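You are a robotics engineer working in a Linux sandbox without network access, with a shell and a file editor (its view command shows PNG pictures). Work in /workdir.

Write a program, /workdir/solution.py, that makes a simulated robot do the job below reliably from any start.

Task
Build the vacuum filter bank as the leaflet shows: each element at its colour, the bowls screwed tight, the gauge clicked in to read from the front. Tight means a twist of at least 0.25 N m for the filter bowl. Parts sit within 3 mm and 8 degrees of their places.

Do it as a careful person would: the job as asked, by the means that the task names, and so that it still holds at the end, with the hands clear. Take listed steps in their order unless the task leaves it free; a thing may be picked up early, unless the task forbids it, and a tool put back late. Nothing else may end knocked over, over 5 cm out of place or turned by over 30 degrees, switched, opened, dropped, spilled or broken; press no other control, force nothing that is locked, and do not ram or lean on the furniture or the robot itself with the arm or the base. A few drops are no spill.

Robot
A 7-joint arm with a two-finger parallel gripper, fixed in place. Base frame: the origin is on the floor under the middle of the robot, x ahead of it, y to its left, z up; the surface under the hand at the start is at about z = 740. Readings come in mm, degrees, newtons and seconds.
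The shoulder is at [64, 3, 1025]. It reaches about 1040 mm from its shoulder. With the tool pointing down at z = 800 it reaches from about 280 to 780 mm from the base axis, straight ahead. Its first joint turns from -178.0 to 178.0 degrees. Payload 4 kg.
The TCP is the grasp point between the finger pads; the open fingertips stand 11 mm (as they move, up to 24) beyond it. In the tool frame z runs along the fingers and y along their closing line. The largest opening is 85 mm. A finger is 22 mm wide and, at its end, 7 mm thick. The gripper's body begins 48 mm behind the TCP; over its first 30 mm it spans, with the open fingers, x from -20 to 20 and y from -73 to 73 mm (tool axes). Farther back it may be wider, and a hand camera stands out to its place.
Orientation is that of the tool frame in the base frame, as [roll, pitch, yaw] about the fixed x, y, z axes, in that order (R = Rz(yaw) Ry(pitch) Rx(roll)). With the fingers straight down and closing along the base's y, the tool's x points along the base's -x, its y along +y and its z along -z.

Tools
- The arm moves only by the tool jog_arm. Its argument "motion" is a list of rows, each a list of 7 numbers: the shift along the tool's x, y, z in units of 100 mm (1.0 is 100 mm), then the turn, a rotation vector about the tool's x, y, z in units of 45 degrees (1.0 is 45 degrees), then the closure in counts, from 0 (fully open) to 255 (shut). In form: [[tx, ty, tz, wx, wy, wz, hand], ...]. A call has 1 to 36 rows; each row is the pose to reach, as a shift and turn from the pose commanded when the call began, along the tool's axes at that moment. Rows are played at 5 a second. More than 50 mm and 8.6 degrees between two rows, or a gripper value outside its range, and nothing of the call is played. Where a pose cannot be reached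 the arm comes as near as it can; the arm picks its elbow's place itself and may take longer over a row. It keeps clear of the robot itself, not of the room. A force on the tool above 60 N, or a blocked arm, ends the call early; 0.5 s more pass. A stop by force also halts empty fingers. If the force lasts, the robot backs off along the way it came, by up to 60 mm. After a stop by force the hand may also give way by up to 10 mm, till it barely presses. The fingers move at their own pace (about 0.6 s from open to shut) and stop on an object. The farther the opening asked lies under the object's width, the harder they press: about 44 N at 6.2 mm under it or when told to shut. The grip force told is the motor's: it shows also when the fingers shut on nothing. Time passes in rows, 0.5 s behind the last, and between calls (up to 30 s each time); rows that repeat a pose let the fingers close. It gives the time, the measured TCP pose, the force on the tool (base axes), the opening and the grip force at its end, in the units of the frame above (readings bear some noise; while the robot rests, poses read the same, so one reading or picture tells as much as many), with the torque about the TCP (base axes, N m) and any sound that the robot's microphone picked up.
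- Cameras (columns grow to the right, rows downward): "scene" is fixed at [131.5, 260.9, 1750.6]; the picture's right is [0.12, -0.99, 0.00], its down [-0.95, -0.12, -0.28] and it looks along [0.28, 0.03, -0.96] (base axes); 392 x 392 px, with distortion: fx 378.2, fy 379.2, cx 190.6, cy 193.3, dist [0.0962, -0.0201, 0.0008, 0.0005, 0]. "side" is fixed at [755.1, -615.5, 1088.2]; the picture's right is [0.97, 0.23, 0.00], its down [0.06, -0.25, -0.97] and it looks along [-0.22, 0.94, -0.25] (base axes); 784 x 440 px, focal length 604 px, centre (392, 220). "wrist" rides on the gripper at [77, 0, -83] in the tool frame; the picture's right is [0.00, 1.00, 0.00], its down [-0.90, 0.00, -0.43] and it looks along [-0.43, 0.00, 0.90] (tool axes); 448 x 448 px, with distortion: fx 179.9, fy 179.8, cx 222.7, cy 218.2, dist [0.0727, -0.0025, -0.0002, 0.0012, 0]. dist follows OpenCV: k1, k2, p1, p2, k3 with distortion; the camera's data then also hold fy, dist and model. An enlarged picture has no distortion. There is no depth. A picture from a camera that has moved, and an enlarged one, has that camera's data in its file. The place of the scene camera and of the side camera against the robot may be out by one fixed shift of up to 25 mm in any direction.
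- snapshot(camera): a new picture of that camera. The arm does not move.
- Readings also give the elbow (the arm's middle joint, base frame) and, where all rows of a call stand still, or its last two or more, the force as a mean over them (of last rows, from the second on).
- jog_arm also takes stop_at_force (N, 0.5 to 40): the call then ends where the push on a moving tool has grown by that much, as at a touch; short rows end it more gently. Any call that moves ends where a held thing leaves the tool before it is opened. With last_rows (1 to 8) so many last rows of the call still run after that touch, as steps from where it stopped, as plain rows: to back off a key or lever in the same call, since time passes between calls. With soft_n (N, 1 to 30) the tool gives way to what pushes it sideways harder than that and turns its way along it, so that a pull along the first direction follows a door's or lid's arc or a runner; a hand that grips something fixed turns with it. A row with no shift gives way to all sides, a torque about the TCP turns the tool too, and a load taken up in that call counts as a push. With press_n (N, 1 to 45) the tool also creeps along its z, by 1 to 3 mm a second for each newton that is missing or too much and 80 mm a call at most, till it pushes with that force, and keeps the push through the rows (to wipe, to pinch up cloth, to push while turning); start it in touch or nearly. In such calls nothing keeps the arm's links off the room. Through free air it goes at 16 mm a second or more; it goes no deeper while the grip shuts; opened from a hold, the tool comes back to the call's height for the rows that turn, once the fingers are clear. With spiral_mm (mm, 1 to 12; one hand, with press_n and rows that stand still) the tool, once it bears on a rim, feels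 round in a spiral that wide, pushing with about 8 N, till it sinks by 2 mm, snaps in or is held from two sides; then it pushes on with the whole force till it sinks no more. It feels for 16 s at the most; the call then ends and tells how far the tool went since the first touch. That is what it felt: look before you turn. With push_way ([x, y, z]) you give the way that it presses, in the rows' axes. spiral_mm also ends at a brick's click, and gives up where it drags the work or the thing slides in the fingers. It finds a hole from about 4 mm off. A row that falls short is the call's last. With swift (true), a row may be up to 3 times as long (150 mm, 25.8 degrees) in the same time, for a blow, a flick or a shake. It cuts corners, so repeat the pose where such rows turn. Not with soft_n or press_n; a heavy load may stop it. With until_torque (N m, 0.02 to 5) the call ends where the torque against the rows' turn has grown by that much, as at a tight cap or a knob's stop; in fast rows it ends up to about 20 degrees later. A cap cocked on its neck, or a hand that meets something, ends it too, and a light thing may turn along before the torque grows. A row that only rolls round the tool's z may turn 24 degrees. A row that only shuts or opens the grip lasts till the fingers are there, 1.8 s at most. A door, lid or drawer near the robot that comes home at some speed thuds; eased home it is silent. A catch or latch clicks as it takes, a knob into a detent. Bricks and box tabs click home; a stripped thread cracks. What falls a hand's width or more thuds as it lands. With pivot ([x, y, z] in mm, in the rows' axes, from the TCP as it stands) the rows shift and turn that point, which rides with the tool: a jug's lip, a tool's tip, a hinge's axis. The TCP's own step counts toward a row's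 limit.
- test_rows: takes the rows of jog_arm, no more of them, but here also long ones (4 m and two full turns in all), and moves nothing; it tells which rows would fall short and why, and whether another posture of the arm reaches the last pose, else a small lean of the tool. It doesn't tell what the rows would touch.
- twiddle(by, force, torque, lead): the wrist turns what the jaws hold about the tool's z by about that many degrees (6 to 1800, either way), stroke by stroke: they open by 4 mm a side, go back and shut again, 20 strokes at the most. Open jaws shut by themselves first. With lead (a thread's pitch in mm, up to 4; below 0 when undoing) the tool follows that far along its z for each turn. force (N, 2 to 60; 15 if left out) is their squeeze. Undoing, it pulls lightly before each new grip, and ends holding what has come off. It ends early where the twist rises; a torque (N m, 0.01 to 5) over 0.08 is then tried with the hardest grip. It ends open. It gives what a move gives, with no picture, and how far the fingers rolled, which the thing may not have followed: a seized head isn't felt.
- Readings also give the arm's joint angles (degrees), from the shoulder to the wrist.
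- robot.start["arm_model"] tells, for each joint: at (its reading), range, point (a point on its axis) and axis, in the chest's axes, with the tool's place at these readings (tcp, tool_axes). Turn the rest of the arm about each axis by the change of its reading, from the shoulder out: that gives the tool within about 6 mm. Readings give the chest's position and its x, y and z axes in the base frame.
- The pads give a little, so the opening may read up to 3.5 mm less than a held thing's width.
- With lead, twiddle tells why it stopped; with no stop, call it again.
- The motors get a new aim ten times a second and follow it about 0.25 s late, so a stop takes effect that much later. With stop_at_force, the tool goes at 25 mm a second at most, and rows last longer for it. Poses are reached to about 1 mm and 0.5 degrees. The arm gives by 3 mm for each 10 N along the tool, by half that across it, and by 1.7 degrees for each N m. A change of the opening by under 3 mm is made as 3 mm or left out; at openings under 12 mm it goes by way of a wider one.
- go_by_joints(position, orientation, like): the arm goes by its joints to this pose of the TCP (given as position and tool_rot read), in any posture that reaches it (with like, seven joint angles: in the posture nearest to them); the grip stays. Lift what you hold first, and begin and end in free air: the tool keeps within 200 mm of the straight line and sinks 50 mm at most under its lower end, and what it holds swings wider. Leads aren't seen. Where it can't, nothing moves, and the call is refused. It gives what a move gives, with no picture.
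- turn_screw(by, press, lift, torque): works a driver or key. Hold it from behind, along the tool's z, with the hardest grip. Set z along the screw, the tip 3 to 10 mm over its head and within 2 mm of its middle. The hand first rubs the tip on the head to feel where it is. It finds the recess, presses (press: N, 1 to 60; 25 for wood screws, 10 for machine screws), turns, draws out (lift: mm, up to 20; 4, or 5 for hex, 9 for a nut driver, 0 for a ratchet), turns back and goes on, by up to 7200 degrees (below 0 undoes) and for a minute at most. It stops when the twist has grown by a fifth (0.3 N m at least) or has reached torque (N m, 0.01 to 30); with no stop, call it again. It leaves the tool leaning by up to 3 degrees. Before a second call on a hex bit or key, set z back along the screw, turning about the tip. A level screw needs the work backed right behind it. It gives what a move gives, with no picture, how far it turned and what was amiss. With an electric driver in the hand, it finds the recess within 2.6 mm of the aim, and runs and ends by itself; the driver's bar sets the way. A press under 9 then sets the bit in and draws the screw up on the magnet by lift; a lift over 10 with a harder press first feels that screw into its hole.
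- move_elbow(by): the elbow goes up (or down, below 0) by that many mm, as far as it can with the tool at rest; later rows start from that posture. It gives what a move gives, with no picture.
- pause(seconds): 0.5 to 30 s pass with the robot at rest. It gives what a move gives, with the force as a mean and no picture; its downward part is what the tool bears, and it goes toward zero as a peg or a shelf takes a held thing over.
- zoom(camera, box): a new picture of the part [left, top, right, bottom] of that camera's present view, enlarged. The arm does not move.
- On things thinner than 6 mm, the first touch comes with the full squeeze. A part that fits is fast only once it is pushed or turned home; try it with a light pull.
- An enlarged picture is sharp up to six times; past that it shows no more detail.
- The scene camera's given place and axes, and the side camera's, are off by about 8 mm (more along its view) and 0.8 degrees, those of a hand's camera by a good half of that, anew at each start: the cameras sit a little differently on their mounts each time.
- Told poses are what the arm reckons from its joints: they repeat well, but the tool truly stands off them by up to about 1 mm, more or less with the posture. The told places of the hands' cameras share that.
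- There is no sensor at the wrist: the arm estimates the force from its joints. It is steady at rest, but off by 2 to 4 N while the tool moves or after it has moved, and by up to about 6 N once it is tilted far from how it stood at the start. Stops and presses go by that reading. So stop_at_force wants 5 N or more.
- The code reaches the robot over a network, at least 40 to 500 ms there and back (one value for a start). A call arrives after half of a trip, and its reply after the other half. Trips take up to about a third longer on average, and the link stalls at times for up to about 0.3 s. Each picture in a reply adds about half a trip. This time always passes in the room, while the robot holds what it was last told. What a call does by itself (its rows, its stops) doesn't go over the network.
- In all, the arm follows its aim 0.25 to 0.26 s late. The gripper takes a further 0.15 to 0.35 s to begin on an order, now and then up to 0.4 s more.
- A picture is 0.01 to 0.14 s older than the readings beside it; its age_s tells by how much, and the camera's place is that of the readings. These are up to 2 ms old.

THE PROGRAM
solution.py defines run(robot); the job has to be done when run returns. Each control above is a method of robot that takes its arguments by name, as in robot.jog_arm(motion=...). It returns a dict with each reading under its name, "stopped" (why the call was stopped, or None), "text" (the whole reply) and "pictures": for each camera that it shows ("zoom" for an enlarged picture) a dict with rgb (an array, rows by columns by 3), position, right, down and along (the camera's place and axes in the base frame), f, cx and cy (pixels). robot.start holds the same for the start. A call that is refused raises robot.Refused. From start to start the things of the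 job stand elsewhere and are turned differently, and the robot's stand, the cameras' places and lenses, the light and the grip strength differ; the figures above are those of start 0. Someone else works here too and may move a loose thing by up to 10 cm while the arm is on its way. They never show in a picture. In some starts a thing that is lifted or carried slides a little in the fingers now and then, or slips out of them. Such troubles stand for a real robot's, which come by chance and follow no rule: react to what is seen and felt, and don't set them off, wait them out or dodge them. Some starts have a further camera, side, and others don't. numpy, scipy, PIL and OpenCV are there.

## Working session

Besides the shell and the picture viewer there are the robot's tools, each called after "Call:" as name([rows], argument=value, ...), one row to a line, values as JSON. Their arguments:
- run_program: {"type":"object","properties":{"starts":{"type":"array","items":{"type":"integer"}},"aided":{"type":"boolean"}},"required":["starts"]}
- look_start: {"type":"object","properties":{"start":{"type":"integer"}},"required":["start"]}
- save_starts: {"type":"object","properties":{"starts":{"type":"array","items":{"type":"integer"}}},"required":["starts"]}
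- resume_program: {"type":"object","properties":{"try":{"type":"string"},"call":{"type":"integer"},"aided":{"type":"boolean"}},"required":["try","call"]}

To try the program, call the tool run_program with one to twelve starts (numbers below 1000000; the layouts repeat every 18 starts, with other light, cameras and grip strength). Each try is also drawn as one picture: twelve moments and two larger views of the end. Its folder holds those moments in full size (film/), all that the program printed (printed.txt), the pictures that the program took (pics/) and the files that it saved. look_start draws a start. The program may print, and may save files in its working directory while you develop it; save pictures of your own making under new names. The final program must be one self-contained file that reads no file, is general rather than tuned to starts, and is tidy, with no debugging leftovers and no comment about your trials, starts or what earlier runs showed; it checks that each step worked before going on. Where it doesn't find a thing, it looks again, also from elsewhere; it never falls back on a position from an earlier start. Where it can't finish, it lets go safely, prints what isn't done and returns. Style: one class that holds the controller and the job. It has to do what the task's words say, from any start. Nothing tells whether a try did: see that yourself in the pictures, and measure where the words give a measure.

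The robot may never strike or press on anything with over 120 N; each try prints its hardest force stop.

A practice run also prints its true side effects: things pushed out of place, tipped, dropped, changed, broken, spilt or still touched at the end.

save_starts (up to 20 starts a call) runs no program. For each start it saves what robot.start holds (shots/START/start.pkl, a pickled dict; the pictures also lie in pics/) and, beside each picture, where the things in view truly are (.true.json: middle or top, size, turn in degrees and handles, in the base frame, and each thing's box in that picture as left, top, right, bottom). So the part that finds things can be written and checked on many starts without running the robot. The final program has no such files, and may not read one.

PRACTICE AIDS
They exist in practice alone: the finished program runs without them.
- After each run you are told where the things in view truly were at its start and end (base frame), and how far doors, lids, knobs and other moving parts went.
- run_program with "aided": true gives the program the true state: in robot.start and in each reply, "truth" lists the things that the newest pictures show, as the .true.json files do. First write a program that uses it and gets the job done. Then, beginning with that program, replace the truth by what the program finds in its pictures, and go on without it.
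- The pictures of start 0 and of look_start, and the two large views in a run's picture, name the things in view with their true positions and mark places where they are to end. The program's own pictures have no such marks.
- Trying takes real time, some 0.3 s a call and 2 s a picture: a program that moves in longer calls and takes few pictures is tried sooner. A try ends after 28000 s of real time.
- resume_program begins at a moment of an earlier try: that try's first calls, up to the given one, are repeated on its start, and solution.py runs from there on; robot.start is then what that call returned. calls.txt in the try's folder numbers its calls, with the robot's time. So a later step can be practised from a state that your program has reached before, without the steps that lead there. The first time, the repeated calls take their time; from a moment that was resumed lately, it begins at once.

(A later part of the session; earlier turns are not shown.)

```bash
cd /workdir; cat src/75_scene.py src/80_handle.py
```

```text
    # ------------------------------------------------------------ the fixed things

    def locate_manifold(self):
        """Look round from high up till the manifold is found."""
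        first = stance(self.arm, self.tool)[0]
        for bearing, distance in [(first, 400.0), *itertools.product((-30, 10, 50, -70, 90), (420.0, 540.0))]:
            self.move(stance_pose(self.arm, bearing, distance, SAFE_Z), step=42.0)
            guess = find_manifold(self.snapshot(), 0.45)
            if guess is not None:
                bearing, distance = stance(self.arm, guess)[:2]
                self.move(stance_pose(self.arm, bearing, np.clip(distance - 60.0, 330.0, 520.0), SAFE_Z), step=42.0)
                self.manifold = find_manifold(self.zoom(guess[:3, 3], 440.0), 0.55)
                if self.manifold is not None:
                    return
        raise RuntimeError("the manifold is not to be seen")

    def calibrate_camera(self):
        """View the manifold from all round, to learn how the hand camera truly sits and what the labels' colours are."""
        views, poses = [], []
        for lean, spin in (((0, 0), 0), ((0, -32), 0), ((0, -10), 90), ((30, 0), 80), ((-30, 0), -80), ((0, -10), -90)):
            view = self.look(apply(self.manifold, (0, 0, BAR_TOP)), 290.0, 240.0, lean, spin)
            T = fit(MANIFOLD, self.manifold, [view], (10, 10, 12, 1, 1, 2), (8, 6, 4, 3, 2, 1.5, 1), lambda v: [v.hand])
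            if edge_support(MANIFOLD, T, view, [view.hand]) < 0.5:
                T = find_manifold(view, 0.55)
            if T is not None:
                views.append(view)
                poses.append(T)
        if len(views) < 4:
            raise RuntimeError("the manifold is not seen well enough")
        level = shift(*self.manifold[:2, 3], TABLE_Z) @ turn(z=heading(self.manifold[:3, 0]))
        self.camera_seat, self.manifold = calibrate(views, poses, level, lambda v: [v.hand])
        self.mount = self.mount @ self.camera_seat
        self.labels = np.median([label_colours(view, self.manifold) for view in views], axis=0)

    def calibrate_jaws(self):
        """Look at the fingers, to learn how far to the side of the told TCP they truly meet."""
        self.set_jaws(40.0)
        view = self.zoom(self.tool[:3, 3], 90.0)
        view.camera = self.mount
        T = fit(finger_sides(self.width), np.eye(4), [view], (2, 3, 0.01, 0.01, 0.01, 0.01), (2.5, 1.5, 1, 0.7, 0.5))
        if edge_support(finger_sides(self.width), T, view) < 0.5:
            raise RuntimeError("the fingers are not seen well enough")
        self.jaws = self.jaws @ shift(y=T[1, 3])
        self.mount = shift(y=-T[1, 3]) @ self.mount
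        self.note(self.reply)

    def locate_leaflet(self):
        """Find the leaflet, which stands tall enough to be in the hand's way."""
        for x in (0, -250, 250):
            view = self.look(apply(self.manifold, (x, 240, 60)), 620.0, 470.0, (0, -28))
            yaws = heading(self.manifold[:3, 0]) + np.arange(-45, 46, 3)
            found = find_level(LEAFLET, view, level_places(view, 5), yaws, LEAFLET_LEAN)
            if found and found[0][0] > 0.4:
                self.leaflet = [(LEAFLET, found[0][1])]
                return

    def note_board(self, view):
        """Add a parts board that the view shows, if it is a new one."""
        view = blanked(view, self.leaflet + [(MANIFOLD, self.manifold)])
        yaws = heading(self.manifold[:3, 0]) + np.arange(-45, 46, 3)
        for support, T in find_level(BOARD, view, level_places(view, 6), yaws)[:1]:
            if support > 0.5 and all(np.linalg.norm(T[:3, 3] - known[:3, 3]) > 200 for _, known in self.boards):
                has_stands = edge_support(RING_STANDS, T, view, [view.hand], 1.5) > 0.45
                self.boards.append((BOARD, T))
                self.fittings.append((RING_STANDS if has_stands else GAUGE_BLOCK, T))

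    # ------------------------------------------------------------ the parts

    def lacking(self, kind):
        return (1 if kind is GAUGE else len(STATIONS)) - sum(part.kind is kind for part in self.parts)

    def forget(self, part):
        """Strike a part from the known ones; the search for it will begin where it last was."""
        self.parts = [other for other in self.parts if other is not part]
        self.last_seen = np.array([*middle_of(part.kind, part.pose)[:2], TABLE_Z])

    def in_the_way(self, kind, but=None):
        """The known things that a loose part of that kind cannot reach into."""
        fittings = [(shape, T) for shape, T in self.fittings if not (kind is GAUGE and shape is GAUGE_BLOCK)]
        return fittings + [(MANIFOLD, self.manifold)] + self.standing(but)

    def without_known(self, view, kind):
        """The view with what is known already blanked out; a ring may lie right on a fixed thing."""
        known = self.standing() if kind is RING or self.thorough else self.in_the_way(kind)
        return blanked(view, self.leaflet + known)

    def blockers(self, but=None):
        """A function that gives, for a view, all that may hide a part in it."""
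        return lambda view: [view.hand, (MANIFOLD, self.manifold)] + self.fittings + self.standing(but)

    def survey(self, kinds, first=None):
        """Look over the table, near the point first to begin with, till no part of these kinds is lacking."""
        rounds = [apply(self.manifold, [(x, y, 0) for x, y in spots]) for spots in SURVEY_SPOTS]
        for spots in ([] if first is None else [[first]]) + rounds:
            if not any(self.lacking(kind) for kind in kinds):
                return
            views = []
            for spot in spots:
                try:
                    views.append(self.look(spot, 440.0, 380.0, (0, -8)))
                except RuntimeError as trouble:
                    print(f"skipped a look: {trouble}")
                    continue
                if len(self.boards) < 2:
                    self.note_board(views[-1])
            for kind in kinds:
                self.collect(kind, views)

    def collect(self, kind, views):
        """Examine the likeliest sightings of a kind in wide views, till none of it is lacking."""
        if not self.lacking(kind):
            return
        sightings = [sighting for view in views for sighting in
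                     find_parts(kind, self.without_known(view, kind), self.fixtures(), self.labels)]
        tried = []
        for support, T in sorted(sightings, key=lambda sighting: -sighting[0]):
            middle = middle_of(kind, T)
            taken = tried + [middle_of(part.kind, part.pose) for part in self.parts if not part.placed]
            if support < 0.42 or not self.lacking(kind) or len(tried) > 6:
                break
            if all(np.linalg.norm((middle - other)[:2]) > 0.4 * kind.width + 8 for other in taken):
                tried.append(middle)
                self.examine(kind, middle)

    def examine(self, kind, middle):
        """Look closely from two sides; a part of that kind that is there joins the known ones.  Gives it, or None."""
        size, blockers = kind.size + 65.0, self.blockers()
        first = self.look(middle, size, 215.0, (22, -12))
        alike = [(kind.shape, part.pose) for part in self.parts if part.kind is kind]
        sightings = find_parts(kind, blanked(first, self.leaflet + alike), self.fixtures(), self.labels, middle, 30.0)[:5]
        if not sightings or sightings[0][0] < 0.35:
            return None
        views = [first, self.look(middle_of(kind, sightings[0][1]), size, 215.0, (-22, -12))]
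        poses = [settle(kind, at_true_height(kind, T, views, blockers), views, blockers) for _, T in sightings]
        supports = [np.mean([edge_support(kind.shape, T, view, blockers(view), 0.5) for view in views])
                    * (clearance(kind.balls, [T], self.surroundings + self.boards + self.in_the_way(kind)) > -3.0)
                    for T in poses]
        T = poses[int(np.argmax(supports))]
        colours = [part_colour(kind, T, view, blockers(view)) for view in views]
        if max(supports) < 0.45 or not all(right_colour(kind, colour, self.labels) for colour in colours):
            return None
        part = Record(kind=kind, pose=T, views=views, placed=False, station=None, dial_read=False, mishaps=0)
        if kind is ELEMENT:
            part.station = station_for(np.mean(colours, axis=0), self.labels)
            if part.station is None or any(other.kind is kind and other.station == part.station for other in self.parts):
                return None
        if kind is GAUGE:
            readings = [reading for reading in (read_dial(T, view) for view in views) if reading is not None]
            if readings:
                part.pose, part.dial_read = readings[0], True
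            elif T[2, 2] > 0.9:
                return None
        self.parts.append(part)
        return part

    # ------------------------------------------------------------ taking and setting down

    def room(self, poses, openings, part):
        """The gap round the hand in these poses; fixed things, whose places are sure, may come nearer."""
        balls = np.concatenate([hand_balls(round(opening)) for opening in openings])
        fixed = clearance(balls, poses, self.surroundings + self.fixtures(), 4.0) - 0.3
        return min(clearance(balls, poses, self.leaflet + self.standing(part), 10.0) - 1.5, 3.0 * fixed)

    def plan_grip(self, part, seat):
        """The best grip for a part: along its axis if it can go to its seat so, else one to set it up by."""
        kind = part.kind
        ends = [np.eye(4), kind.other_way] if kind.either_way else [np.eye(4)]
        spins = [turn(z=heading(part.pose[2, :3]) + spin) for spin in range(0, 360, 15)]
        grips = []
        for spin, end, grip in itertools.product(spins, ends, grips_for(kind)):
            grip = Record(**{**vars(grip), "pose": spin @ end @ grip.pose, "direct": grip.lean == 0})
            tool = part.pose @ grip.pose
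            if slant(tool) > STEEPEST or abs(tool[2, 1]) > (0.8 if grip.direct else 0.2):
                continue
            if grip.direct and kind is GAUGE:
                grip.direct = part.dial_read and self.seating(part, grip, inverse(grip.pose), seat) is not None
            if not grip.direct:
                grip.cost += 12.0 + (grip.lean / 50) ** 2 if grip.lean < STEEPEST else 24.0 + ((grip.lean - 90) / 50) ** 2
            grip.cost += (slant(tool) / 40) ** 2
            grips.append(grip)
        tools = [part.pose @ grip.pose for grip in grips]

        def room(k):
            grip, opening = grips[k], grips[k].width + grips[k].play
            way = [tools[k] @ shift(z=-back) for back in (grip.slack, 15, 30, 50, APPROACH)] + [shift(z=40) @ tools[k]]
            gap = min(self.room(way, [opening], part), self.room(way[:1], [grip.width], part))
            if gap <= 0 or (kind is not RING and clearance(hand_balls(round(opening)), way[:1], [(kind.shape, part.pose)]) < 1):
                return 0.0
            return gap if grip.direct or self.staging(part, facing_hand(kind, inverse(grip.pose))) is not None else 0.0

        strain = postures(self.arm, [tool @ shift(z=-APPROACH) for tool in tools])[1]
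        k = self.easiest(tools, [grip.cost for grip in grips] + 0.3 * strain, room)
        if k is None:
            raise RuntimeError(f"no way to take the {kind.name}")
        return grips[k]

    def pick(self, part, seat):
        """Take a part and lift it clear."""
        kind, grip = part.kind, self.plan_grip(part, seat)
        self.opening = grip.width + grip.play
        self.travel(part.pose @ grip.pose @ shift(z=-APPROACH))
        self.confirm(part, self.zoom(middle_of(kind, part.pose), kind.size + 65.0))
        grasp = part.pose @ grip.pose
        self.retreat = Record(tool=self.tool, opening=self.opening)
        if self.feel(grasp @ shift(z=-22.0)) or self.feel(grasp):
            self.forget(part)
            raise RuntimeError(f"the hand met something on its way to the {kind.name}")
        self.set_jaws(grip.width - SQUEEZE)
        if abs(self.width - grip.width + 1.0) > 4.0:
            self.forget(part)
            raise RuntimeError(f"the jaws did not shut on the {kind.name}")
        self.note_hold(part, grip)
        self.held, self.retreat = part, None
        if self.feel(shift(z=25.0) @ self.tool, force=15.0):
            raise RuntimeError(f"the {kind.name} did not come up")

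    def note_hold(self, part, grip):
        """Measure how a part sits in the shut jaws while it still rests at its known height."""
        kind = part.kind
        view = self.zoom(middle_of(kind, part.pose), HOLD_VIEW)
        centring = middle_of(kind, inverse(grip.pose))[1] - middle_of(kind, inverse(view.tool) @ part.pose)[1]
        T = shift(*(centring * view.tool[:3, 1])) @ part.pose
        T = fit(kind.shape, T, [view], (1, 1, 0.02, 0.02, 0.02, 0.02), (1.5, 1, 0.7, 0.5), self.blockers(but=part))
        part.grip, part.in_hand = grip, facing_hand(kind, inverse(view.tool) @ T)

    def confirm(self, part, view):
        """Refine a part's pose by one more view; if it is no longer there, forget it."""
        kind, blockers = part.kind, self.blockers(but=part)
        T = settle(kind, part.pose, part.views + [view], blockers, (1.5, 1, 0.7, 0.6))
        if edge_support(kind.shape, T, view, blockers(view), 0.5) < 0.4:
            self.forget(part)
            raise RuntimeError(f"the {kind.name} is not where it was")
        spin = heading((inverse(T) @ part.pose)[:3, 0])
        part.pose = T @ turn(z=spin)

    def check_hold(self, view):
        """Measure how the held part sits in the jaws, between which it may have slid or swung."""
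        part, kind = self.held, self.held.kind
        view = Record(**{**vars(view), "camera": self.mount, "hand": (view.hand[0], np.eye(4))})
        fingers, pads = [view.hand], np.array([0.0, 0.0, tip_reach(part.grip.width) - 6.0])
        down, results = view.tool[:3, :3].T @ -UP * (1, 0, 1), []
        for spread, swings, doubt in RING_SLIPS if kind is RING else SLIPS:
            for slide, swing in itertools.product((0, 3, 7, 12), swings):
                T = shift(*(pads + slide * down)) @ turn(y=swing) @ shift(*-pads) @ part.in_hand
                T = fit(kind.shape, T, [view], spread, (2.5, 1.5, 1, 0.7, 0.5), lambda _: fingers, apply(inverse(T), pads))
                results.append((edge_support(kind.shape, T, view, fingers, 0.35) - doubt - 0.03 * bool(slide or swing), T))
        support, T = max(results, key=lambda result: result[0])
        if support < 0.35:
            raise RuntimeError(f"the {kind.name} is not seen in the hand")
        dial = read_dial(T, view) if kind is GAUGE else None
        part.in_hand = T if dial is None else dial
        return support

    def seating(self, part, grip, in_hand, seat):
        """The best tool pose that has a held part at a seat on the manifold, or None."""
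        kind, home = part.kind, self.manifold @ seat
        tools = [home @ turn(z=spin) @ inverse(in_hand) for spin in ([0] if kind is GAUGE else range(0, 360, 15))]
        aside = [np.linalg.norm((apply(tool, self.mount[:3, 3]) - apply(self.manifold, (0, -60, 0)))[:2]) / 60
                 for tool in tools]
        k = self.easiest(tools, aside, lambda k: self.room(
            [shift(z=grip.short + up) @ tools[k] @ shift(z=-grip.slack) for up in (3, 20, 45)], [grip.width + grip.play], part))
        return None if k is None else tools[k]

    def free_spots(self, part, radius):
        """Level spots on the table or a board, between the fixed things, with nothing else within radius."""
        corners = np.concatenate([apply(T, [(x, y, 0) for x in shape.bounds[:, 0] for y in shape.bounds[:, 1]])
                                  for shape, T in self.fixtures()] + [[T[:3, 3]] for _, T in self.leaflet])
        known = cv2.convexHull(corners[:, :2].astype(np.float32))
        grid = apply(self.manifold, list(itertools.product(range(-440, 441, 40), range(-140, 181, 40), [0])))
        spots = []
        for spot in grid:
            heights = ground(circle_points(*spot[:2], radius, 0, 12), self.fixtures())
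            ball = np.array([[*spot[:2], heights[0] + 15.0, radius]])
            if (np.ptp(heights) < 0.5 and heights[0] < TABLE_Z + 10 and cv2.pointPolygonTest(known, spot[:2], True) > radius
                    and clearance(ball, [np.eye(4)], self.leaflet + self.fittings + self.standing(part)
                                  + [(MANIFOLD, self.manifold)]) > 12.0):
                spots.append((*spot[:2], heights[0]))
        return np.reshape(spots, (-1, 3))

    def staging(self, part, in_hand):
        """The best tool pose that sets a held part down within easy reach, upright if it can be; or None."""
        kind = part.kind
        lying = angle_between(in_hand[:3, 2], -UP) > STEEPEST + 6
        base = presenting(kind, in_hand, lying)
        spots = self.free_spots(part, max(kind.width, kind.height * lying) / 2 + 16.0)
        ease = (np.linalg.norm((spots - self.arm.shoulder)[:, :2], axis=1) - 500.0) ** 2 / 120 ** 2
        ease += np.linalg.norm((spots - part.pose[:3, 3])[:, :2], axis=1) / 200
        choices = list(itertools.product(np.argsort(ease)[:25], range(0, 360, 20)))
        tools = [shift(*spots[k]) @ turn(z=spin) @ base for k, spin in choices]
        if not tools:
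            return None

        def room(k):
            way = [shift(z=up) @ tools[k] for up in (0, 30, 60)] + [tools[k] @ shift(z=-back) for back in (25, 50)]
            return self.room(way, [kind.width + JAW_PLAY], part)

        k = self.easiest(tools, [ease[k] for k, _ in choices], room)
        return None if k is None else tools[k]

    def set_down(self):
        """Set the held part on a free spot, and find it there."""
        part, kind = self.held, self.held.kind
        tool = self.staging(part, part.in_hand)
        if tool is None:
            raise RuntimeError(f"no place to set the {kind.name} down")
        self.travel(shift(z=25.0) @ tool)
        planned = tool @ part.in_hand
        self.check_hold(self.zoom(apply(self.tool, middle_of(kind, part.in_hand)), HOLD_VIEW))
        tool = planned @ turn(z=heading((inverse(planned) @ tool @ part.in_hand)[:3, 0])) @ inverse(part.in_hand)
        self.move(shift(z=12.0) @ tool)
        self.feel(shift(z=-3.0) @ tool, force=6.0, step=1.5)
        self.let_go()
        self.forget(part)
        return self.examine(kind, middle_of(kind, planned))

    def leave(self, station=None):
        """Count the held part as standing where the hand has it, or as fitted at a station."""
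        part, self.held = self.held, None
        part.pose = self.tool @ part.in_hand
        if station is not None:
            part.pose, part.placed, part.station = self.manifold @ seat_of(part.kind, station), True, station

    def let_go(self, station=None):
        """Open the jaws and draw the fingers back."""
        part = self.held
        self.leave(station)
        self.set_jaws(part.grip.width + part.grip.play)
        self.move(self.tool @ shift(z=-50.0), step=12.0)
```

```bash
cd /workdir; cat src/85_fit.py src/90_run.py
```

```text
    # ------------------------------------------------------------ fitting parts

    def move_manifold(self, T):
        """Take a new pose for the manifold; the parts on it go along."""
        for part in self.parts:
            if part.placed:
                part.pose = T @ inverse(self.manifold) @ part.pose
        self.manifold = T

    def in_view(self, view, but=None):
        """The hand, what it holds and the parts, as they may hide things in a view."""
        held = [(self.held.kind.shape, view.tool @ self.held.in_hand)] if self.held else []
        return [view.hand] + held + self.standing(but)

    def track_manifold(self, view):
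        """Refine the manifold's pose by a close view."""
        blockers = self.in_view(view)
        T = fit(MANIFOLD, self.manifold, [view], (2, 2, 1.5, 0.01, 0.01, 0.5), (4, 3, 2, 1.5, 1, 0.7, 0.6), lambda _: blockers)
        match = match_edges(MANIFOLD, T, view, blockers, 0.6)
        support = 0.0 if match is None else float(np.mean(match.weights))
        self.manifold_lost = support < 0.55
        if self.manifold_lost:
            raise RuntimeError("the manifold is not where it was")
        self.move_manifold(T)
        return support

    def regain_manifold(self):
        """Find the manifold anew, near where it stood."""
        for lean, spin in (((0, 0), 0), ((0, -20), 60), ((0, -20), -60)):
            view = self.look(apply(self.manifold, (0, 0, BAR_TOP)), 480.0, 330.0, lean, spin)
            T = find_manifold(view, 0.4)
            if T is not None:
                self.move_manifold(T)
                self.track_manifold(self.look(apply(T, (0, 0, BAR_TOP)), 290.0, 240.0))
                return
        raise RuntimeError("the manifold is not to be seen")

    def measure(self, part, view):
        """The pose of a part on the manifold, as a view shows it; None if it is not at its seat."""
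        kind, blockers = part.kind, self.in_view(view, but=part) + [(MANIFOLD, self.manifold)] * (part.kind is RING)
        home = self.manifold @ seat_of(kind, part.station)
        poses = [fit(kind.shape, shift(z=rise) @ home, [view], (0.3, 0.3, 3, 2, 2, 0.01), (1.5, 1, 0.7, 0.5), lambda _: blockers)
                 for rise in (0, 2.5, 5)]
        supports = [edge_support(kind.shape, T, view, blockers, 0.5) for T in poses]
        T = poses[int(np.argmax(supports - np.array([0, 0.04, 0.04])))]
        off = twist_of(inverse(home) @ T)[0]
        seated = max(supports) > 0.38 and np.hypot(*off[:2]) < 2.0 and abs(off[2]) < 2.2
        return T if seated and angle_between(T[:3, 2], UP) < 5.0 else None

    def inspect(self, part):
        """Look at a part that the hand has just let go of; tells whether it is at its seat."""
        view = self.zoom(middle_of(part.kind, part.pose), HOLD_VIEW)
        self.track_manifold(view)
        return self.measure(part, view) is not None

    def line_up(self, station):
        """Bring the held part over its seat, by sight; gives the tool pose that has it home."""
        part, kind = self.held, self.held.kind
        seat, lift = seat_of(kind, station), shift(z=kind.hover - kind.seat)
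        tool = self.seating(part, part.grip, part.in_hand, seat)
        if tool is None:
            raise RuntimeError(f"no room to put the {kind.name} in")
        self.travel(shift(z=max(kind.hover, CARRY_Z - TABLE_Z) - kind.seat) @ tool)
        for _ in range(4):
            view = self.zoom(apply(self.tool, middle_of(kind, part.in_hand)), HOLD_VIEW)
            self.check_hold(view)
            self.track_manifold(view)
            home, held = self.manifold @ seat, view.tool @ part.in_hand
            if kind is ELEMENT:
                home = shift(*self.tube_offset(station, view)) @ home
            if kind is not GAUGE:
                home = home @ turn(z=heading((inverse(home) @ held)[:3, 0]))
            off, swing = twist_of(inverse(lift @ home) @ held)
            if np.hypot(*off[:2]) < 3.0 and np.linalg.norm(swing) < 1.5 and abs(off[2]) < 5.0:
                return shift(*(home[:3, 3] - held[:3, 3])) @ self.tool
            self.move(lift @ home @ inverse(part.in_hand))
        raise RuntimeError(f"the {kind.name} does not keep its place in the hand")

    def tube_offset(self, station, view):
        """How far the top of a station's core tube, which has some play, stands off the spigot's axis."""
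        tube = self.fitted(TUBE, station)
        T = self.measure(tube, view)
        if T is None:
            self.forget(tube)
            raise RuntimeError("the core tube is not on its spigot")
        return (apply(T, TUBE.height * UP) - apply(self.manifold, (SEATS[station], 0, 0)))[:2]

    def lower(self, tool):
        """Lower the held part over or into its mate, searching for the hole where it lands on the rim."""
        kind = self.held.kind
        rim = kind.entry - kind.seat

        def height():
            return self.tool[2, 3] - tool[2, 3]

        def sink(force):
            return self.feel(shift(z=-2.5 - height()) @ self.tool, force, 2.0)

        self.move(shift(z=kind.hover - kind.seat - 5.0) @ tool)
        if self.feel(shift(z=rim + 5.0) @ tool, step=5.0):
            raise RuntimeError(f"the {kind.name} met something over its seat")
        for count, offset in enumerate(PECKS if kind is ELEMENT else PECKS[:2]):
            if count:
                self.move(shift(*offset, rim + 3.5) @ tool)
            sink(6.0)
            if kind.lands < height() < rim - 5.0:
                sink(12.0)
            elif height() > kind.lands and kind is not ELEMENT:
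                self.play([self.tool] * 2, press_n=5.0, spiral_mm=4.0)
                if kind.lands < height() < rim - 2.0:
                    sink(8.0)
            if height() <= kind.lands:
                return
            if height() < rim - 1.0:
                self.move(shift(z=rim + 3.5 - height()) @ self.tool, step=10.0)
        raise RuntimeError(f"the {kind.name} does not go in")

    def ease_off(self):
        """Stop leaning on what the tool has pushed."""
        if self.reply["force"][2] > 5.0:
            self.play([shift(z=GIVE * self.reply["force"][2]) @ self.tool] * 2)

    def press(self, part, opening, force, spin):
        """Push a part home with the tips of the fingers on two sides of its top."""
        top = apply(part.pose, part.kind.height * UP)
        tool = shift(*top) @ shift(z=tip_reach(opening)) @ turn(z=spin) @ POINT_DOWN
        self.opening = opening
        self.move(shift(z=45.0) @ tool)
        self.move(shift(z=24.0) @ tool)
        self.feel(shift(z=-2.0 - GIVE * force) @ tool, force, 2.5)
        self.ease_off()
        self.move(shift(z=50.0) @ tool)

    def fit_ring(self, tool, station):
        """Let the ring down over its boss and press it onto the shoulder."""
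        ring = self.held
        self.move(shift(z=RING.hover - RING.seat - 5.0) @ tool)
        self.feel(shift(z=ring.grip.short) @ tool, step=3.5)
        self.let_go(station)
        for spin in heading(self.tool[:3, 0]) + np.array([0.0, -90.0 * np.sign(stance(self.arm, self.tool)[5])]):
            self.press(ring, RING_PRESS_OPENING, 10.0, spin)
            if self.inspect(ring):
                return True
        return False

    def fit_loosely(self, tool, station):
        """Slip a core tube or a filter element on."""
        part = self.held
        self.lower(tool)
        self.ease_off()
        self.let_go(station)
        return self.inspect(part)

    def fit_bowl(self, tool, station):
        """Set the bowl on its thread and screw it down till it withstands the twist twice in a row."""
        bowl, tight = self.held, False
        self.lower(tool)
        self.leave(station)
        for torque in BOWL_TORQUES:
            stop = self.note(self.robot.twiddle(by=1800, force=25.0, torque=torque, lead=THREAD_PITCH))
            tight = "torque" in (stop or "") and abs(self.reply["fingers rolled"]) < 20.0
            if tight:
                break
        self.opening = self.width
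        self.move(shift(z=55.0) @ self.tool, step=12.0)
        unwind = turn(z=self.reply["joint angles"][6] / 2)
        self.move(self.tool @ unwind, self.tool @ unwind @ unwind)
        return tight and self.inspect(bowl)

    def fit_gauge(self, tool, station):
        """Push the gauge's stem into the socket till it clicks."""
        gauge, self.heard = self.held, ""
        self.lower(tool)
        self.feel(shift(z=-2.5 - GIVE * CLICK_FORCE) @ self.tool, CLICK_FORCE, 1.0)
        self.ease_off()
        self.let_go(station)
        if not self.clicked():
            self.press(gauge, GAUGE_PRESS_OPENING, 38.0, heading(self.tool[:3, 0]))
        return self.clicked() and self.inspect(gauge)

    def clicked(self):
        return "snap" in self.heard or "click" in self.heard

    # ------------------------------------------------------------ the whole job

    def fitted(self, kind, station):
        return next((part for part in self.parts if part.placed and part.kind is kind and part.station == station), None)

    def open_seats(self):
        """The seats still to fill, as (kind, station), in the leaflet's order."""
        return [(kind, station) for kind in KINDS for station in ([SOCKET] if kind is GAUGE else range(len(STATIONS)))
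                if not self.fitted(kind, station)]

    def candidates(self, kind, station):
        """The loose parts that suit a seat, the handiest first."""
        return sorted((part for part in self.parts if not part.placed and part.kind is kind and part.station in (None, station)),
                      key=lambda part: (part.mishaps, part.pose[2, 2] < 0.99))

    def seek(self, kind, station):
        """A loose part for a seat; where none is known, look for it, at last with all loose things forgotten."""
        for self.thorough in (False, True):
            if not self.candidates(kind, station):
                if self.thorough:
                    self.parts = [part for part in self.parts if part.placed]
                self.survey(KINDS if self.thorough else [kind], self.last_seen)
        self.thorough = False
        if not self.candidates(kind, station):
            raise RuntimeError(f"no {kind.name} is to be seen")
        return self.candidates(kind, station)[0]

    def fetch(self, kind, station):
        """Get a part for a seat into the hand, along its axis; one that lies or is far off is set up first."""
        if self.held and (all(self.held is not part for part in self.candidates(kind, station)) or self.held.mishaps > 1 or not self.held.grip.direct):
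            self.set_down()
        part = self.held
        for _ in range(4):
            if self.held:
                return
            part = part or self.seek(kind, station)
            part.mishaps += 1
            self.pick(part, seat_of(kind, station))
            part.mishaps = 0
            if not part.grip.direct:
                part = self.set_down()
        if not self.held:
            raise RuntimeError(f"the {kind.name} does not come to stand within reach")

    def install(self, kind, station):
        if self.manifold_lost:
            self.regain_manifold()
        self.fetch(kind, station)
        part = self.held
        part.mishaps += 1
        fitter = self.fit_ring if kind is RING else self.fit_bowl if kind is BOWL else self.fit_gauge if kind is GAUGE else self.fit_loosely
        if not fitter(self.line_up(station), station):
            self.forget(part)
            raise RuntimeError(f"the {kind.name} is not home")

    def recover(self):
        """After a step has failed: draw the hand back, and straighten the arm where it could not reach."""
        cramped = "out of reach" in self.reply["text"]
        if self.retreat is not None:
            self.set_jaws(self.retreat.opening)
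            self.play(pace([self.tool, self.retreat.tool], 12.0))
            self.retreat = None
        rise = CARRY_Z - apply(self.tool, self.bulk()[:, :3])[:, 2].min()
        if rise > 1.0:
            self.play(pace([self.tool, within_reach(self.arm, shift(z=rise) @ self.tool)], 12.0))
        if cramped:
            self.unfold()

    def persist(self, step, *arguments):
        """Try a step once; if it fails, say why and get ready to try again.  Tells whether it worked."""
        try:
            step(*arguments)
            return True
        except (RuntimeError, self.robot.Refused) as trouble:
            print(f"trouble: {trouble}")
        try:
            self.recover()
        except (RuntimeError, self.robot.Refused) as trouble:
            print(f"trouble in backing off: {trouble}")
        return False

    def review(self):
        """Look over the finished bank; what is not at its seat counts as not done."""
        for part in [part for part in self.parts if part.placed and part.kind in (BOWL, GAUGE)]:
            for lean in ((0, -20), (25, -10), (-25, -10)):
                view = self.look(middle_of(part.kind, part.pose), HOLD_VIEW, 220.0, lean)
                self.track_manifold(view)
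                T = self.measure(part, view)
                if T is not None and part.kind is GAUGE:
                    T = read_dial(T, view)
                if T is not None and abs(heading((inverse(self.manifold) @ T)[:3, 0])) < 8.0:
                    break
            else:
                self.forget(part)

    def build(self):
        """Do the job; gives the seats that are left open."""
        for step in (self.unfold, self.locate_manifold, self.calibrate_camera, self.calibrate_jaws, self.locate_leaflet):
            if not any(self.persist(step) for _ in range(3)):
                return self.open_seats()
        self.persist(self.survey, KINDS)
        failures = collections.Counter()
        while self.open_seats():
            kind = self.open_seats()[0][0]
            station = min((station for other, station in self.open_seats() if other is kind),
                          key=lambda station: failures[kind.name, station] // 3)
            if failures[kind.name, station] >= PATIENCE:
                return self.open_seats()
            self.persist(self.install, kind, station)
            failures[kind.name, station] += 1
        self.persist(self.review)
        return self.open_seats()

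    def finish(self):
        """Put down what the hand still holds, and take it clear of the work."""
        if self.held and not self.persist(self.set_down) and self.held:
            self.persist(self.drop_off)
        self.persist(lambda: self.move(within_reach(self.arm, shift(z=max(SAFE_Z - 100.0 - self.tool[2, 3], 1.0)) @ self.tool)))

    def drop_off(self):
        """Let the held part down on whatever is under it."""
        self.feel(shift(z=TABLE_Z - self.tool[2, 3]) @ self.tool, 6.0, 3.0)
        self.let_go()


def run(robot):
    builder = FilterBankBuilder(robot)
    undone = builder.build()
    builder.finish()
    for kind, station in undone:
        print(f"not done: the {kind.name}" + ("" if kind is GAUGE else f" of station {station + 1}"))
    if not undone:
        print("the filter bank is built")
```

```bash
cd /workdir; cat devlog.py devrun.py off.py t2.py dev.py show.py; nproc; free -g
```

```text
import pickle, time, traceback
def P(T): return '%s %s'%(np.round(T[:3,3],1).tolist(), np.round(twist_of(T)[1],1).tolist())
def overlay(view,items,scale=1):
    im=cv2.resize(np.clip(view.rgb*(150/np.percentile(view.rgb,85)),0,255).astype(np.uint8),None,fx=scale,fy=scale,interpolation=cv2.INTER_CUBIC)
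    for shape,T in items:
        Pt,Tn,vis=outline(shape,apply(inverse(T),view.camera[:3,3]))
        for u in project(view,apply(T,Pt[vis])):
            if np.abs(u).max()<5000: cv2.circle(im,tuple(int(round(x)) for x in (u+0.5)*scale-0.5),1,(255,0,255),-1)
    return im
class Dev(FilterBankBuilder):
    def __init__(self,robot):
        self.shots=[]; self.tag="start"; super().__init__(Counting(robot))
    def say(self,*a): print('[%5.0f #%d]'%(self.reply['time'],len(self.shots)-1),*a)
    def view_of(self,pic):
        v=super().view_of(pic); v.n=len(self.shots)
        self.shots.append(dict(pic=pic,told=self.tool@inverse(self.jaws),mount=self.mount,seat=self.camera_seat,width=self.width,tag=self.tag,manifold=self.manifold,boards=list(self.boards),parts=[(p.kind.name,p.pose,p.placed) for p in self.parts],held=self.held and (self.held.kind.name,self.held.in_hand))); return v
    def note(self,reply):
        r=super().note(reply)
        extra=[l for l in reply['text'].split('\n') if l.split(':')[0] not in ('time','position','tool_rot','force','ft_torque','gripper_width','gripper_force','joint angles','elbow','chest position','chest axes','mean force',"joints allow a turn about the tool's z of",'truth')]
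        if (r or extra) and reply['time']>0: self.say('   !',reply['position'],'F',reply['force'],'w',reply['gripper_width'],' | '.join(extra)[:300] or r)
        return r
    def move(self,*way,**k):
        try: super().move(*way,**k)
        finally:
            q=np.array(self.reply['joint angles']); w=postures(self.arm,self.tool)
            if np.abs(wrap(q-w[0][0])).max()>self.qlimit: self.say('   q',q.round().astype(int).tolist(),'want',w[0][0].round().astype(int).tolist(),stance(self.arm,self.tool).round().astype(int).tolist())
    qlimit=115
    def calibrate_camera(self):
        self.tag='cal'; super().calibrate_camera(); self.say('seat',P(self.camera_seat),'manifold',P(self.manifold))
    def locate_leaflet(self):
        self.tag='leaf'; super().locate_leaflet(); self.say('leaflet',[(T[:2,3].round(),round(heading(T[:3,0]))) for _,T in self.leaflet])
    def survey(self,kinds,first=None):
        self.tag='survey'; super().survey(kinds,first); self.say('survey: boards',[(s is RING_STANDS,T[:2,3].round()) for s,T in self.fittings],'lacking',[self.lacking(k) for k in (RING,TUBE,ELEMENT,BOWL,GAUGE)])
    def examine(self,kind,middle):
        self.tag='examine'; p=super().examine(kind,middle); self.tag='survey'
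        self.say('examine',kind.name,middle.round(),'->',p and (middle_of(kind,p.pose).round(1).tolist(),'tilt',round(angle_between(p.pose[:3,2],UP),1),[round(edge_support(kind.shape,p.pose,v,self.blockers(p)(v),.5),2) for v in p.views],p.station,p.dial_read and round(heading(p.pose[:3,0]),1)))
        return p
    def dump(self):
        pickle.dump(dict(shots=self.shots,seat=self.camera_seat,manifold=self.manifold,told_mount=self.mount@inverse(self.camera_seat),labels=self.labels,boards=self.boards,leaflet=self.leaflet,fittings=self.fittings),open('shots.pkl','wb'))
    def plan_grip(self,part,seat):
        t=time.process_time(); g=super().plan_grip(part,seat); self.say('grip',part.kind.name,'at',part.pose[:3,3].round(),'stance',stance(self.arm,part.pose@g.pose).round().astype(int).tolist(),'lean',g.lean,'w',g.width,g.direct,'%.1fs'%(time.process_time()-t)); return g
    def confirm(self,part,view):
        self.shots[-1]['tag']='confirm'; T=part.pose
        try: super().confirm(part,view)
        finally: self.say('confirm',round(edge_support(part.kind.shape,part.pose,view,self.blockers(part)(view),.5),2),P(inverse(T)@part.pose))
    def check_hold(self,view):
        self.shots[-1]['tag']='hold'; T=self.held.in_hand; s=super().check_hold(view); N=self.held.in_hand; self.shots[-1]['hold']=(self.held.kind.name,N)
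        self.say('hold',round(s,2),'foot moved',(N[:3,3]-T[:3,3]).round(2).tolist(),'y',middle_of(self.held.kind,N)[1].round(2),'swing',twist_of(N@inverse(T))[1].round(1).tolist(),'w',self.width,self.reply['gripper_force']); return s
    def note_hold(self,part,grip):
        T=inverse(self.tool)@part.pose; super().note_hold(part,grip); self.shots[-1]['tag']='ref'; self.shots[-1]['hold']=(part.kind.name,part.in_hand); self.say('ref moved',(middle_of(part.kind,part.in_hand)-middle_of(part.kind,T)).round(2).tolist(),'w',self.width,self.reply['gripper_force'])
    def track_manifold(self,view):
        T=self.manifold; s=super().track_manifold(view); self.say('track',round(s,2),P(inverse(T)@self.manifold),'tool-view',(self.tool[:3,3]-view.tool[:3,3]).round(2).tolist()); return s
    def calibrate_jaws(self):
        self.tag='jaws'; super().calibrate_jaws(); self.say('jaws',self.jaws[1,3].round(2))
    def state(self,tag):
        r=self.reply; self.say(tag,'p',r['position'],'rot',r['tool_rot'],'F',r['force'],'T',r['ft_torque'],'w',r['gripper_width'],r['gripper_force'])
CONST={id(v):k for k,v in dict(RING=RING,TUBE=TUBE,ELEMENT=ELEMENT,BOWL=BOWL,GAUGE=GAUGE,MANIFOLD=MANIFOLD,BOARD=BOARD,RING_STANDS=RING_STANDS,GAUGE_BLOCK=GAUGE_BLOCK,LEAFLET=LEAFLET,TABLE=TABLE,COLUMN=COLUMN).items()}
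class Pk(pickle.Pickler):
    def persistent_id(self,o): return CONST.get(id(o))
class Upk(pickle.Unpickler):
    def persistent_load(self,k): return globals()[k]
class Counting:
    def __init__(self,robot,n=0): self.r=robot; self.n=n; self.log=[]; self.start=robot.start; self.Refused=robot.Refused
    def __getattr__(self,k):
        def f(**a):
            self.n+=1; r=getattr(self.r,k)(**a); self.log.append((round(a['motion'][-1][6],2) if 'motion' in a else 0,r.get('gripper_width'),r.get('gripper_force'))); return r
        return f
def checkpoint(d,tag=''):
    Pk(open('ck_%d.pkl'%d.robot.n,'wb')).dump({k:v for k,v in vars(d).items() if k not in ('robot','shots')}); d.say('checkpoint',d.robot.n,tag)
def restore(robot,run,n):
    d=Dev.__new__(Dev); vars(d).update(Upk(open('/workdir/runs/%s/ck_%d.pkl'%(run,n),'rb')).load()); d.robot=Counting(robot,n); d.shots=[]
    if not hasattr(d,'mount'): d.mount=d.told_mount@d.camera_seat; d.jaws=np.eye(4)
    return d
def brief(d,tag):
    r=d.reply; print(tag,'z',r['position'][2],'Fz',r['force'][2],'w',r['gripper_width'],r['gripper_force'],(r['stopped'] or '')[:36])
def wc(c): return FULL_OPENING-c*0.3335
class Quiet(Dev):
    def say(self,*a): pass
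def series(d,tag,n=6):
    out=[]
    for i in range(n):
        r=d.robot.pause(seconds=0.5); out.append('%.1f/%.1f'%(r['gripper_width'],r['gripper_force']))
    print(tag,' '.join(out))
def slid(d,T0):
    v=d.zoom(apply(d.tool,middle_of(RING,T0)),90); v=Record(**{**vars(v),'camera':inverse(v.tool)@v.camera}); f=[(v.hand[0],np.eye(4))]; R=[]
    for dz,sw in itertools.product((0,2,4,6,8),(0,-15,15)):
        T=shift(z=dz)@T0@shift(z=2.5)@turn(*(T0[:3,:3].T@(0,sw,0)))@shift(z=-2.5); T=fit(RING.shape,T,[v],(3,1,3,4,8,4),(2,1.5,1,.7,.5),lambda _:f,RING.middle); R.append((edge_support(RING.shape,T,v,f,.35),T))
    s,T=max(R,key=lambda r:r[0]); return '%.2f mid %s ax %s w %.1f/%.1f'%(s,middle_of(RING,T).round(1).tolist(),np.degrees(T[:2,2]).round().tolist(),d.width,d.reply['gripper_force'])
def _wrap():
    F=FilterBankBuilder
    def measure(self,part,view):
        kind, blockers = part.kind, self.in_view(view, but=part) + [(MANIFOLD, self.manifold)] * (part.kind is RING)
        home=self.manifold@seat_of(kind,part.station); T=F.measure(self,part,view)
        if self.shots[-1]['tag']!='hold': self.shots[-1]['tag']='measure'
        Q=T if T is not None else fit(kind.shape, home, [view], (0.3, 0.3, 3, 2, 2, 0.01), (1.5, 1, 0.7, 0.5), lambda _: blockers)
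        self.say('measure',kind.name,part.station,T is not None,round(edge_support(kind.shape,Q,view,blockers,.5),2),P(inverse(home)@Q)); return T
    def lower(self,tool):
        n=self.robot.n
        try: F.lower(self,tool)
        finally: self.say('lower',self.held and self.held.kind.name,'calls',self.robot.n-n,'at',(inverse(tool)@self.tool)[:3,3].round(1).tolist())
    def install(self,kind,station):
        self.say('== install',kind.name,station); F.install(self,kind,station)
    def persist(self,step,*a):
        if getattr(step,'__name__','')=='install' and self.open_seats()[0][0].name not in self.cks: self.cks.append(a[0].name); checkpoint(self,a[0].name)
        ok=F.persist(self,step,*a)
        if not ok: self.say('!! failed',getattr(step,'__name__',''),'call',self.robot.n); self.troubles+=1
        return ok
    for f in (measure,lower,install,persist): setattr(Dev,f.__name__,f)
    Dev.cks=[]; Dev.troubles=0
_wrap()
def run(robot):
    t=time.process_time()
    if RESUME:
        d=restore(robot,*RESUME); d.cks=[]
        for n in ('unfold','locate_manifold','calibrate_camera','calibrate_jaws','locate_leaflet'): pass
        undone=None
    else: d=Dev(robot)
    try:
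        if RESUME:
            real=Dev.persist; skip=[6]
            def persist(self,step,*a):
                if skip[0]: skip[0]-=1; return True
                return real(self,step,*a)
            Dev.persist=persist
        undone=d.build(); d.finish()
        print('UNDONE',[(k.name,s) for k,s in undone],'troubles',d.troubles,'cpu %.0f'%(time.process_time()-t))
    except Exception: traceback.print_exc()
    d.dump()
RESUME=None
import sys,os
os.system('cd /workdir; python3 - <<X\nimport glob\nopen("/tmp/off_all.py","w").write("".join(open(f).read() for f in sorted(glob.glob("/workdir/src/[0-9]*.py")))+"\\n\\n"+open("/workdir/devlog.py").read())\nX')
exec(compile(open('/tmp/off_all.py').read(),'/tmp/off_all.py','exec'))
class NoRobot: start={}; Refused=Exception
def ck(run,n): return restore(NoRobot(),run,n)
exec(open('/workdir/dev.py').read())
KN={k.name:k for k in (RING,TUBE,ELEMENT,BOWL,GAUGE)}
def load(R):
    if not R.startswith('runs'): R=glob.glob('/workdir/runs/'+R)[-1]
    D=pickle.load(open(R+'/shots.pkl','rb')); V=[]
    for s in D['shots']:
        v=make_view(s['pic'],told_camera(s['pic'])@D['seat']); v.told=told_camera(s['pic']); v.tag=s['tag']; v.tool=v.told@inverse(D['told_mount']); v.hand=(hand_shape(s['width']),v.tool); v.shot=s; V.append(v)
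    return D,V
_load=load
def load(R):
    D,V=_load(R)
    D['fittings']=[(RING_STANDS if len(s.cylinders)>2 else GAUGE_BLOCK,T) for s,T in D.get('fittings',[])]
    return D,V
import pickle,glob,sys
from scipy.optimize import least_squares
open('/tmp/all.py','w').write(''.join(open(f).read() for f in sorted(glob.glob('/workdir/src/[0-9]*.py'))))
exec(compile(open('/tmp/all.py').read(),'/tmp/all.py','exec'))
def overlay(view,items,scale=2):
    im=cv2.resize(np.clip(view.rgb*(150/np.percentile(view.rgb,85)),0,255).astype(np.uint8),None,fx=scale,fy=scale,interpolation=cv2.INTER_CUBIC)
    for shape,T in items:
        P,Tn,vis=outline(shape,apply(inverse(T),view.camera[:3,3]))
        for u in project(view,apply(T,P[vis])):
            if np.abs(u).max()<5000: cv2.circle(im,tuple(int(round(x)) for x in (u+0.5)*scale-0.5),1,(255,0,255),-1)
    return im
def save(path,ims,cols):
    h=max(i.shape[0] for i in ims); w=max(i.shape[1] for i in ims); rows=(len(ims)+cols-1)//cols
    W=np.zeros((h*rows,w*cols,3),np.uint8)
    for k,i in enumerate(ims): W[h*(k//cols):h*(k//cols)+i.shape[0],w*(k%cols):w*(k%cols)+i.shape[1]]=i
    cv2.imwrite(path,W[...,::-1])
def dimfit(views,build,par,free,reaches,verbose=True):
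    """par: dict; build(par)->list of (shape,T,view indices); camera correction in par c0..c5"""
    told=[v.told for v in views]
    def cam(p,i): return told[i]@shift(p['c0'],p['c1'],p['c2'])@turn(p['c3'],p['c4'],p['c5'])
    for reach in reaches:
        obs=[]
        for i,v in enumerate(views): v.camera=cam(par,i)
        for k,(shape,T,idx) in enumerate(build(par)):
            for i in idx:
                v=views[i]; eye=apply(inverse(T),v.camera[:3,3]); P,Tn,vis=outline(shape,eye)
                px,n=edge_normals(v,apply(T,P),Tn@T[:3,:3].T); vis&=inside(v,px,8)
                if vis.sum()<3: continue
                ppm=v.focal[0]/np.linalg.norm(eye)
                off,w=nearest_edges(v,px[vis],n[vis],max(2,reach*ppm))
                obs.append((k,i,vis,px[vis]+off[:,None]*n[vis],n[vis],w/ppm))
        def res(x):
            p=dict(par); p.update(zip(free,x)); B=build(p); out=[]
            for k,i,vis,tg,n,w in obs:
                shape,T,_=B[k]; c=cam(p,i); P,_,_=outline(shape,apply(inverse(T),c[:3,3]))
                out.append(((project(views[i],apply(T,P[vis]),c)-tg)*n).sum(1)*w)
            return np.concatenate(out+[0.003*(x-x0)])
        x0=np.array([par[f] for f in free],float)
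        r=least_squares(lambda d:res(x0+d),0*x0,loss='cauchy',f_scale=max(0.12,reach/4),max_nfev=8); par.update(zip(free,x0+np.clip(r.x,-reach,reach)))
        if verbose: print(reach,'med',np.median(np.abs(r.fun)).round(3))
    for i,v in enumerate(views): v.camera=cam(par,i)
    return par
# show.py RUN cols n n n...   overlays what was known at the next shot
exec(open('/workdir/t2.py').read())
D,V=load(sys.argv[1]); ims=[]
for a in sys.argv[3:]:
    n=int(a.rstrip('r')); v=V[n]; s=V[min(n+1,len(V)-1)].shot; items=[]
    if not a.endswith('r'):
        items=[(KN[k].shape,T) for k,T,_ in s['parts']]+D.get('leaflet',[])
        if s['manifold'] is not None: items.append((MANIFOLD,s['manifold']))
    im=overlay(v,items,1); cv2.putText(im,'%d %s'%(n,v.tag),(4,16),0,0.55,(255,255,0),2); ims.append(im)
save('/workdir/v/a.png',ims,int(sys.argv[2]))
2
               total        used        free      shared  buff/cache   available
Mem:               3           0           3           0           0           3
Swap:              0           0           0
```

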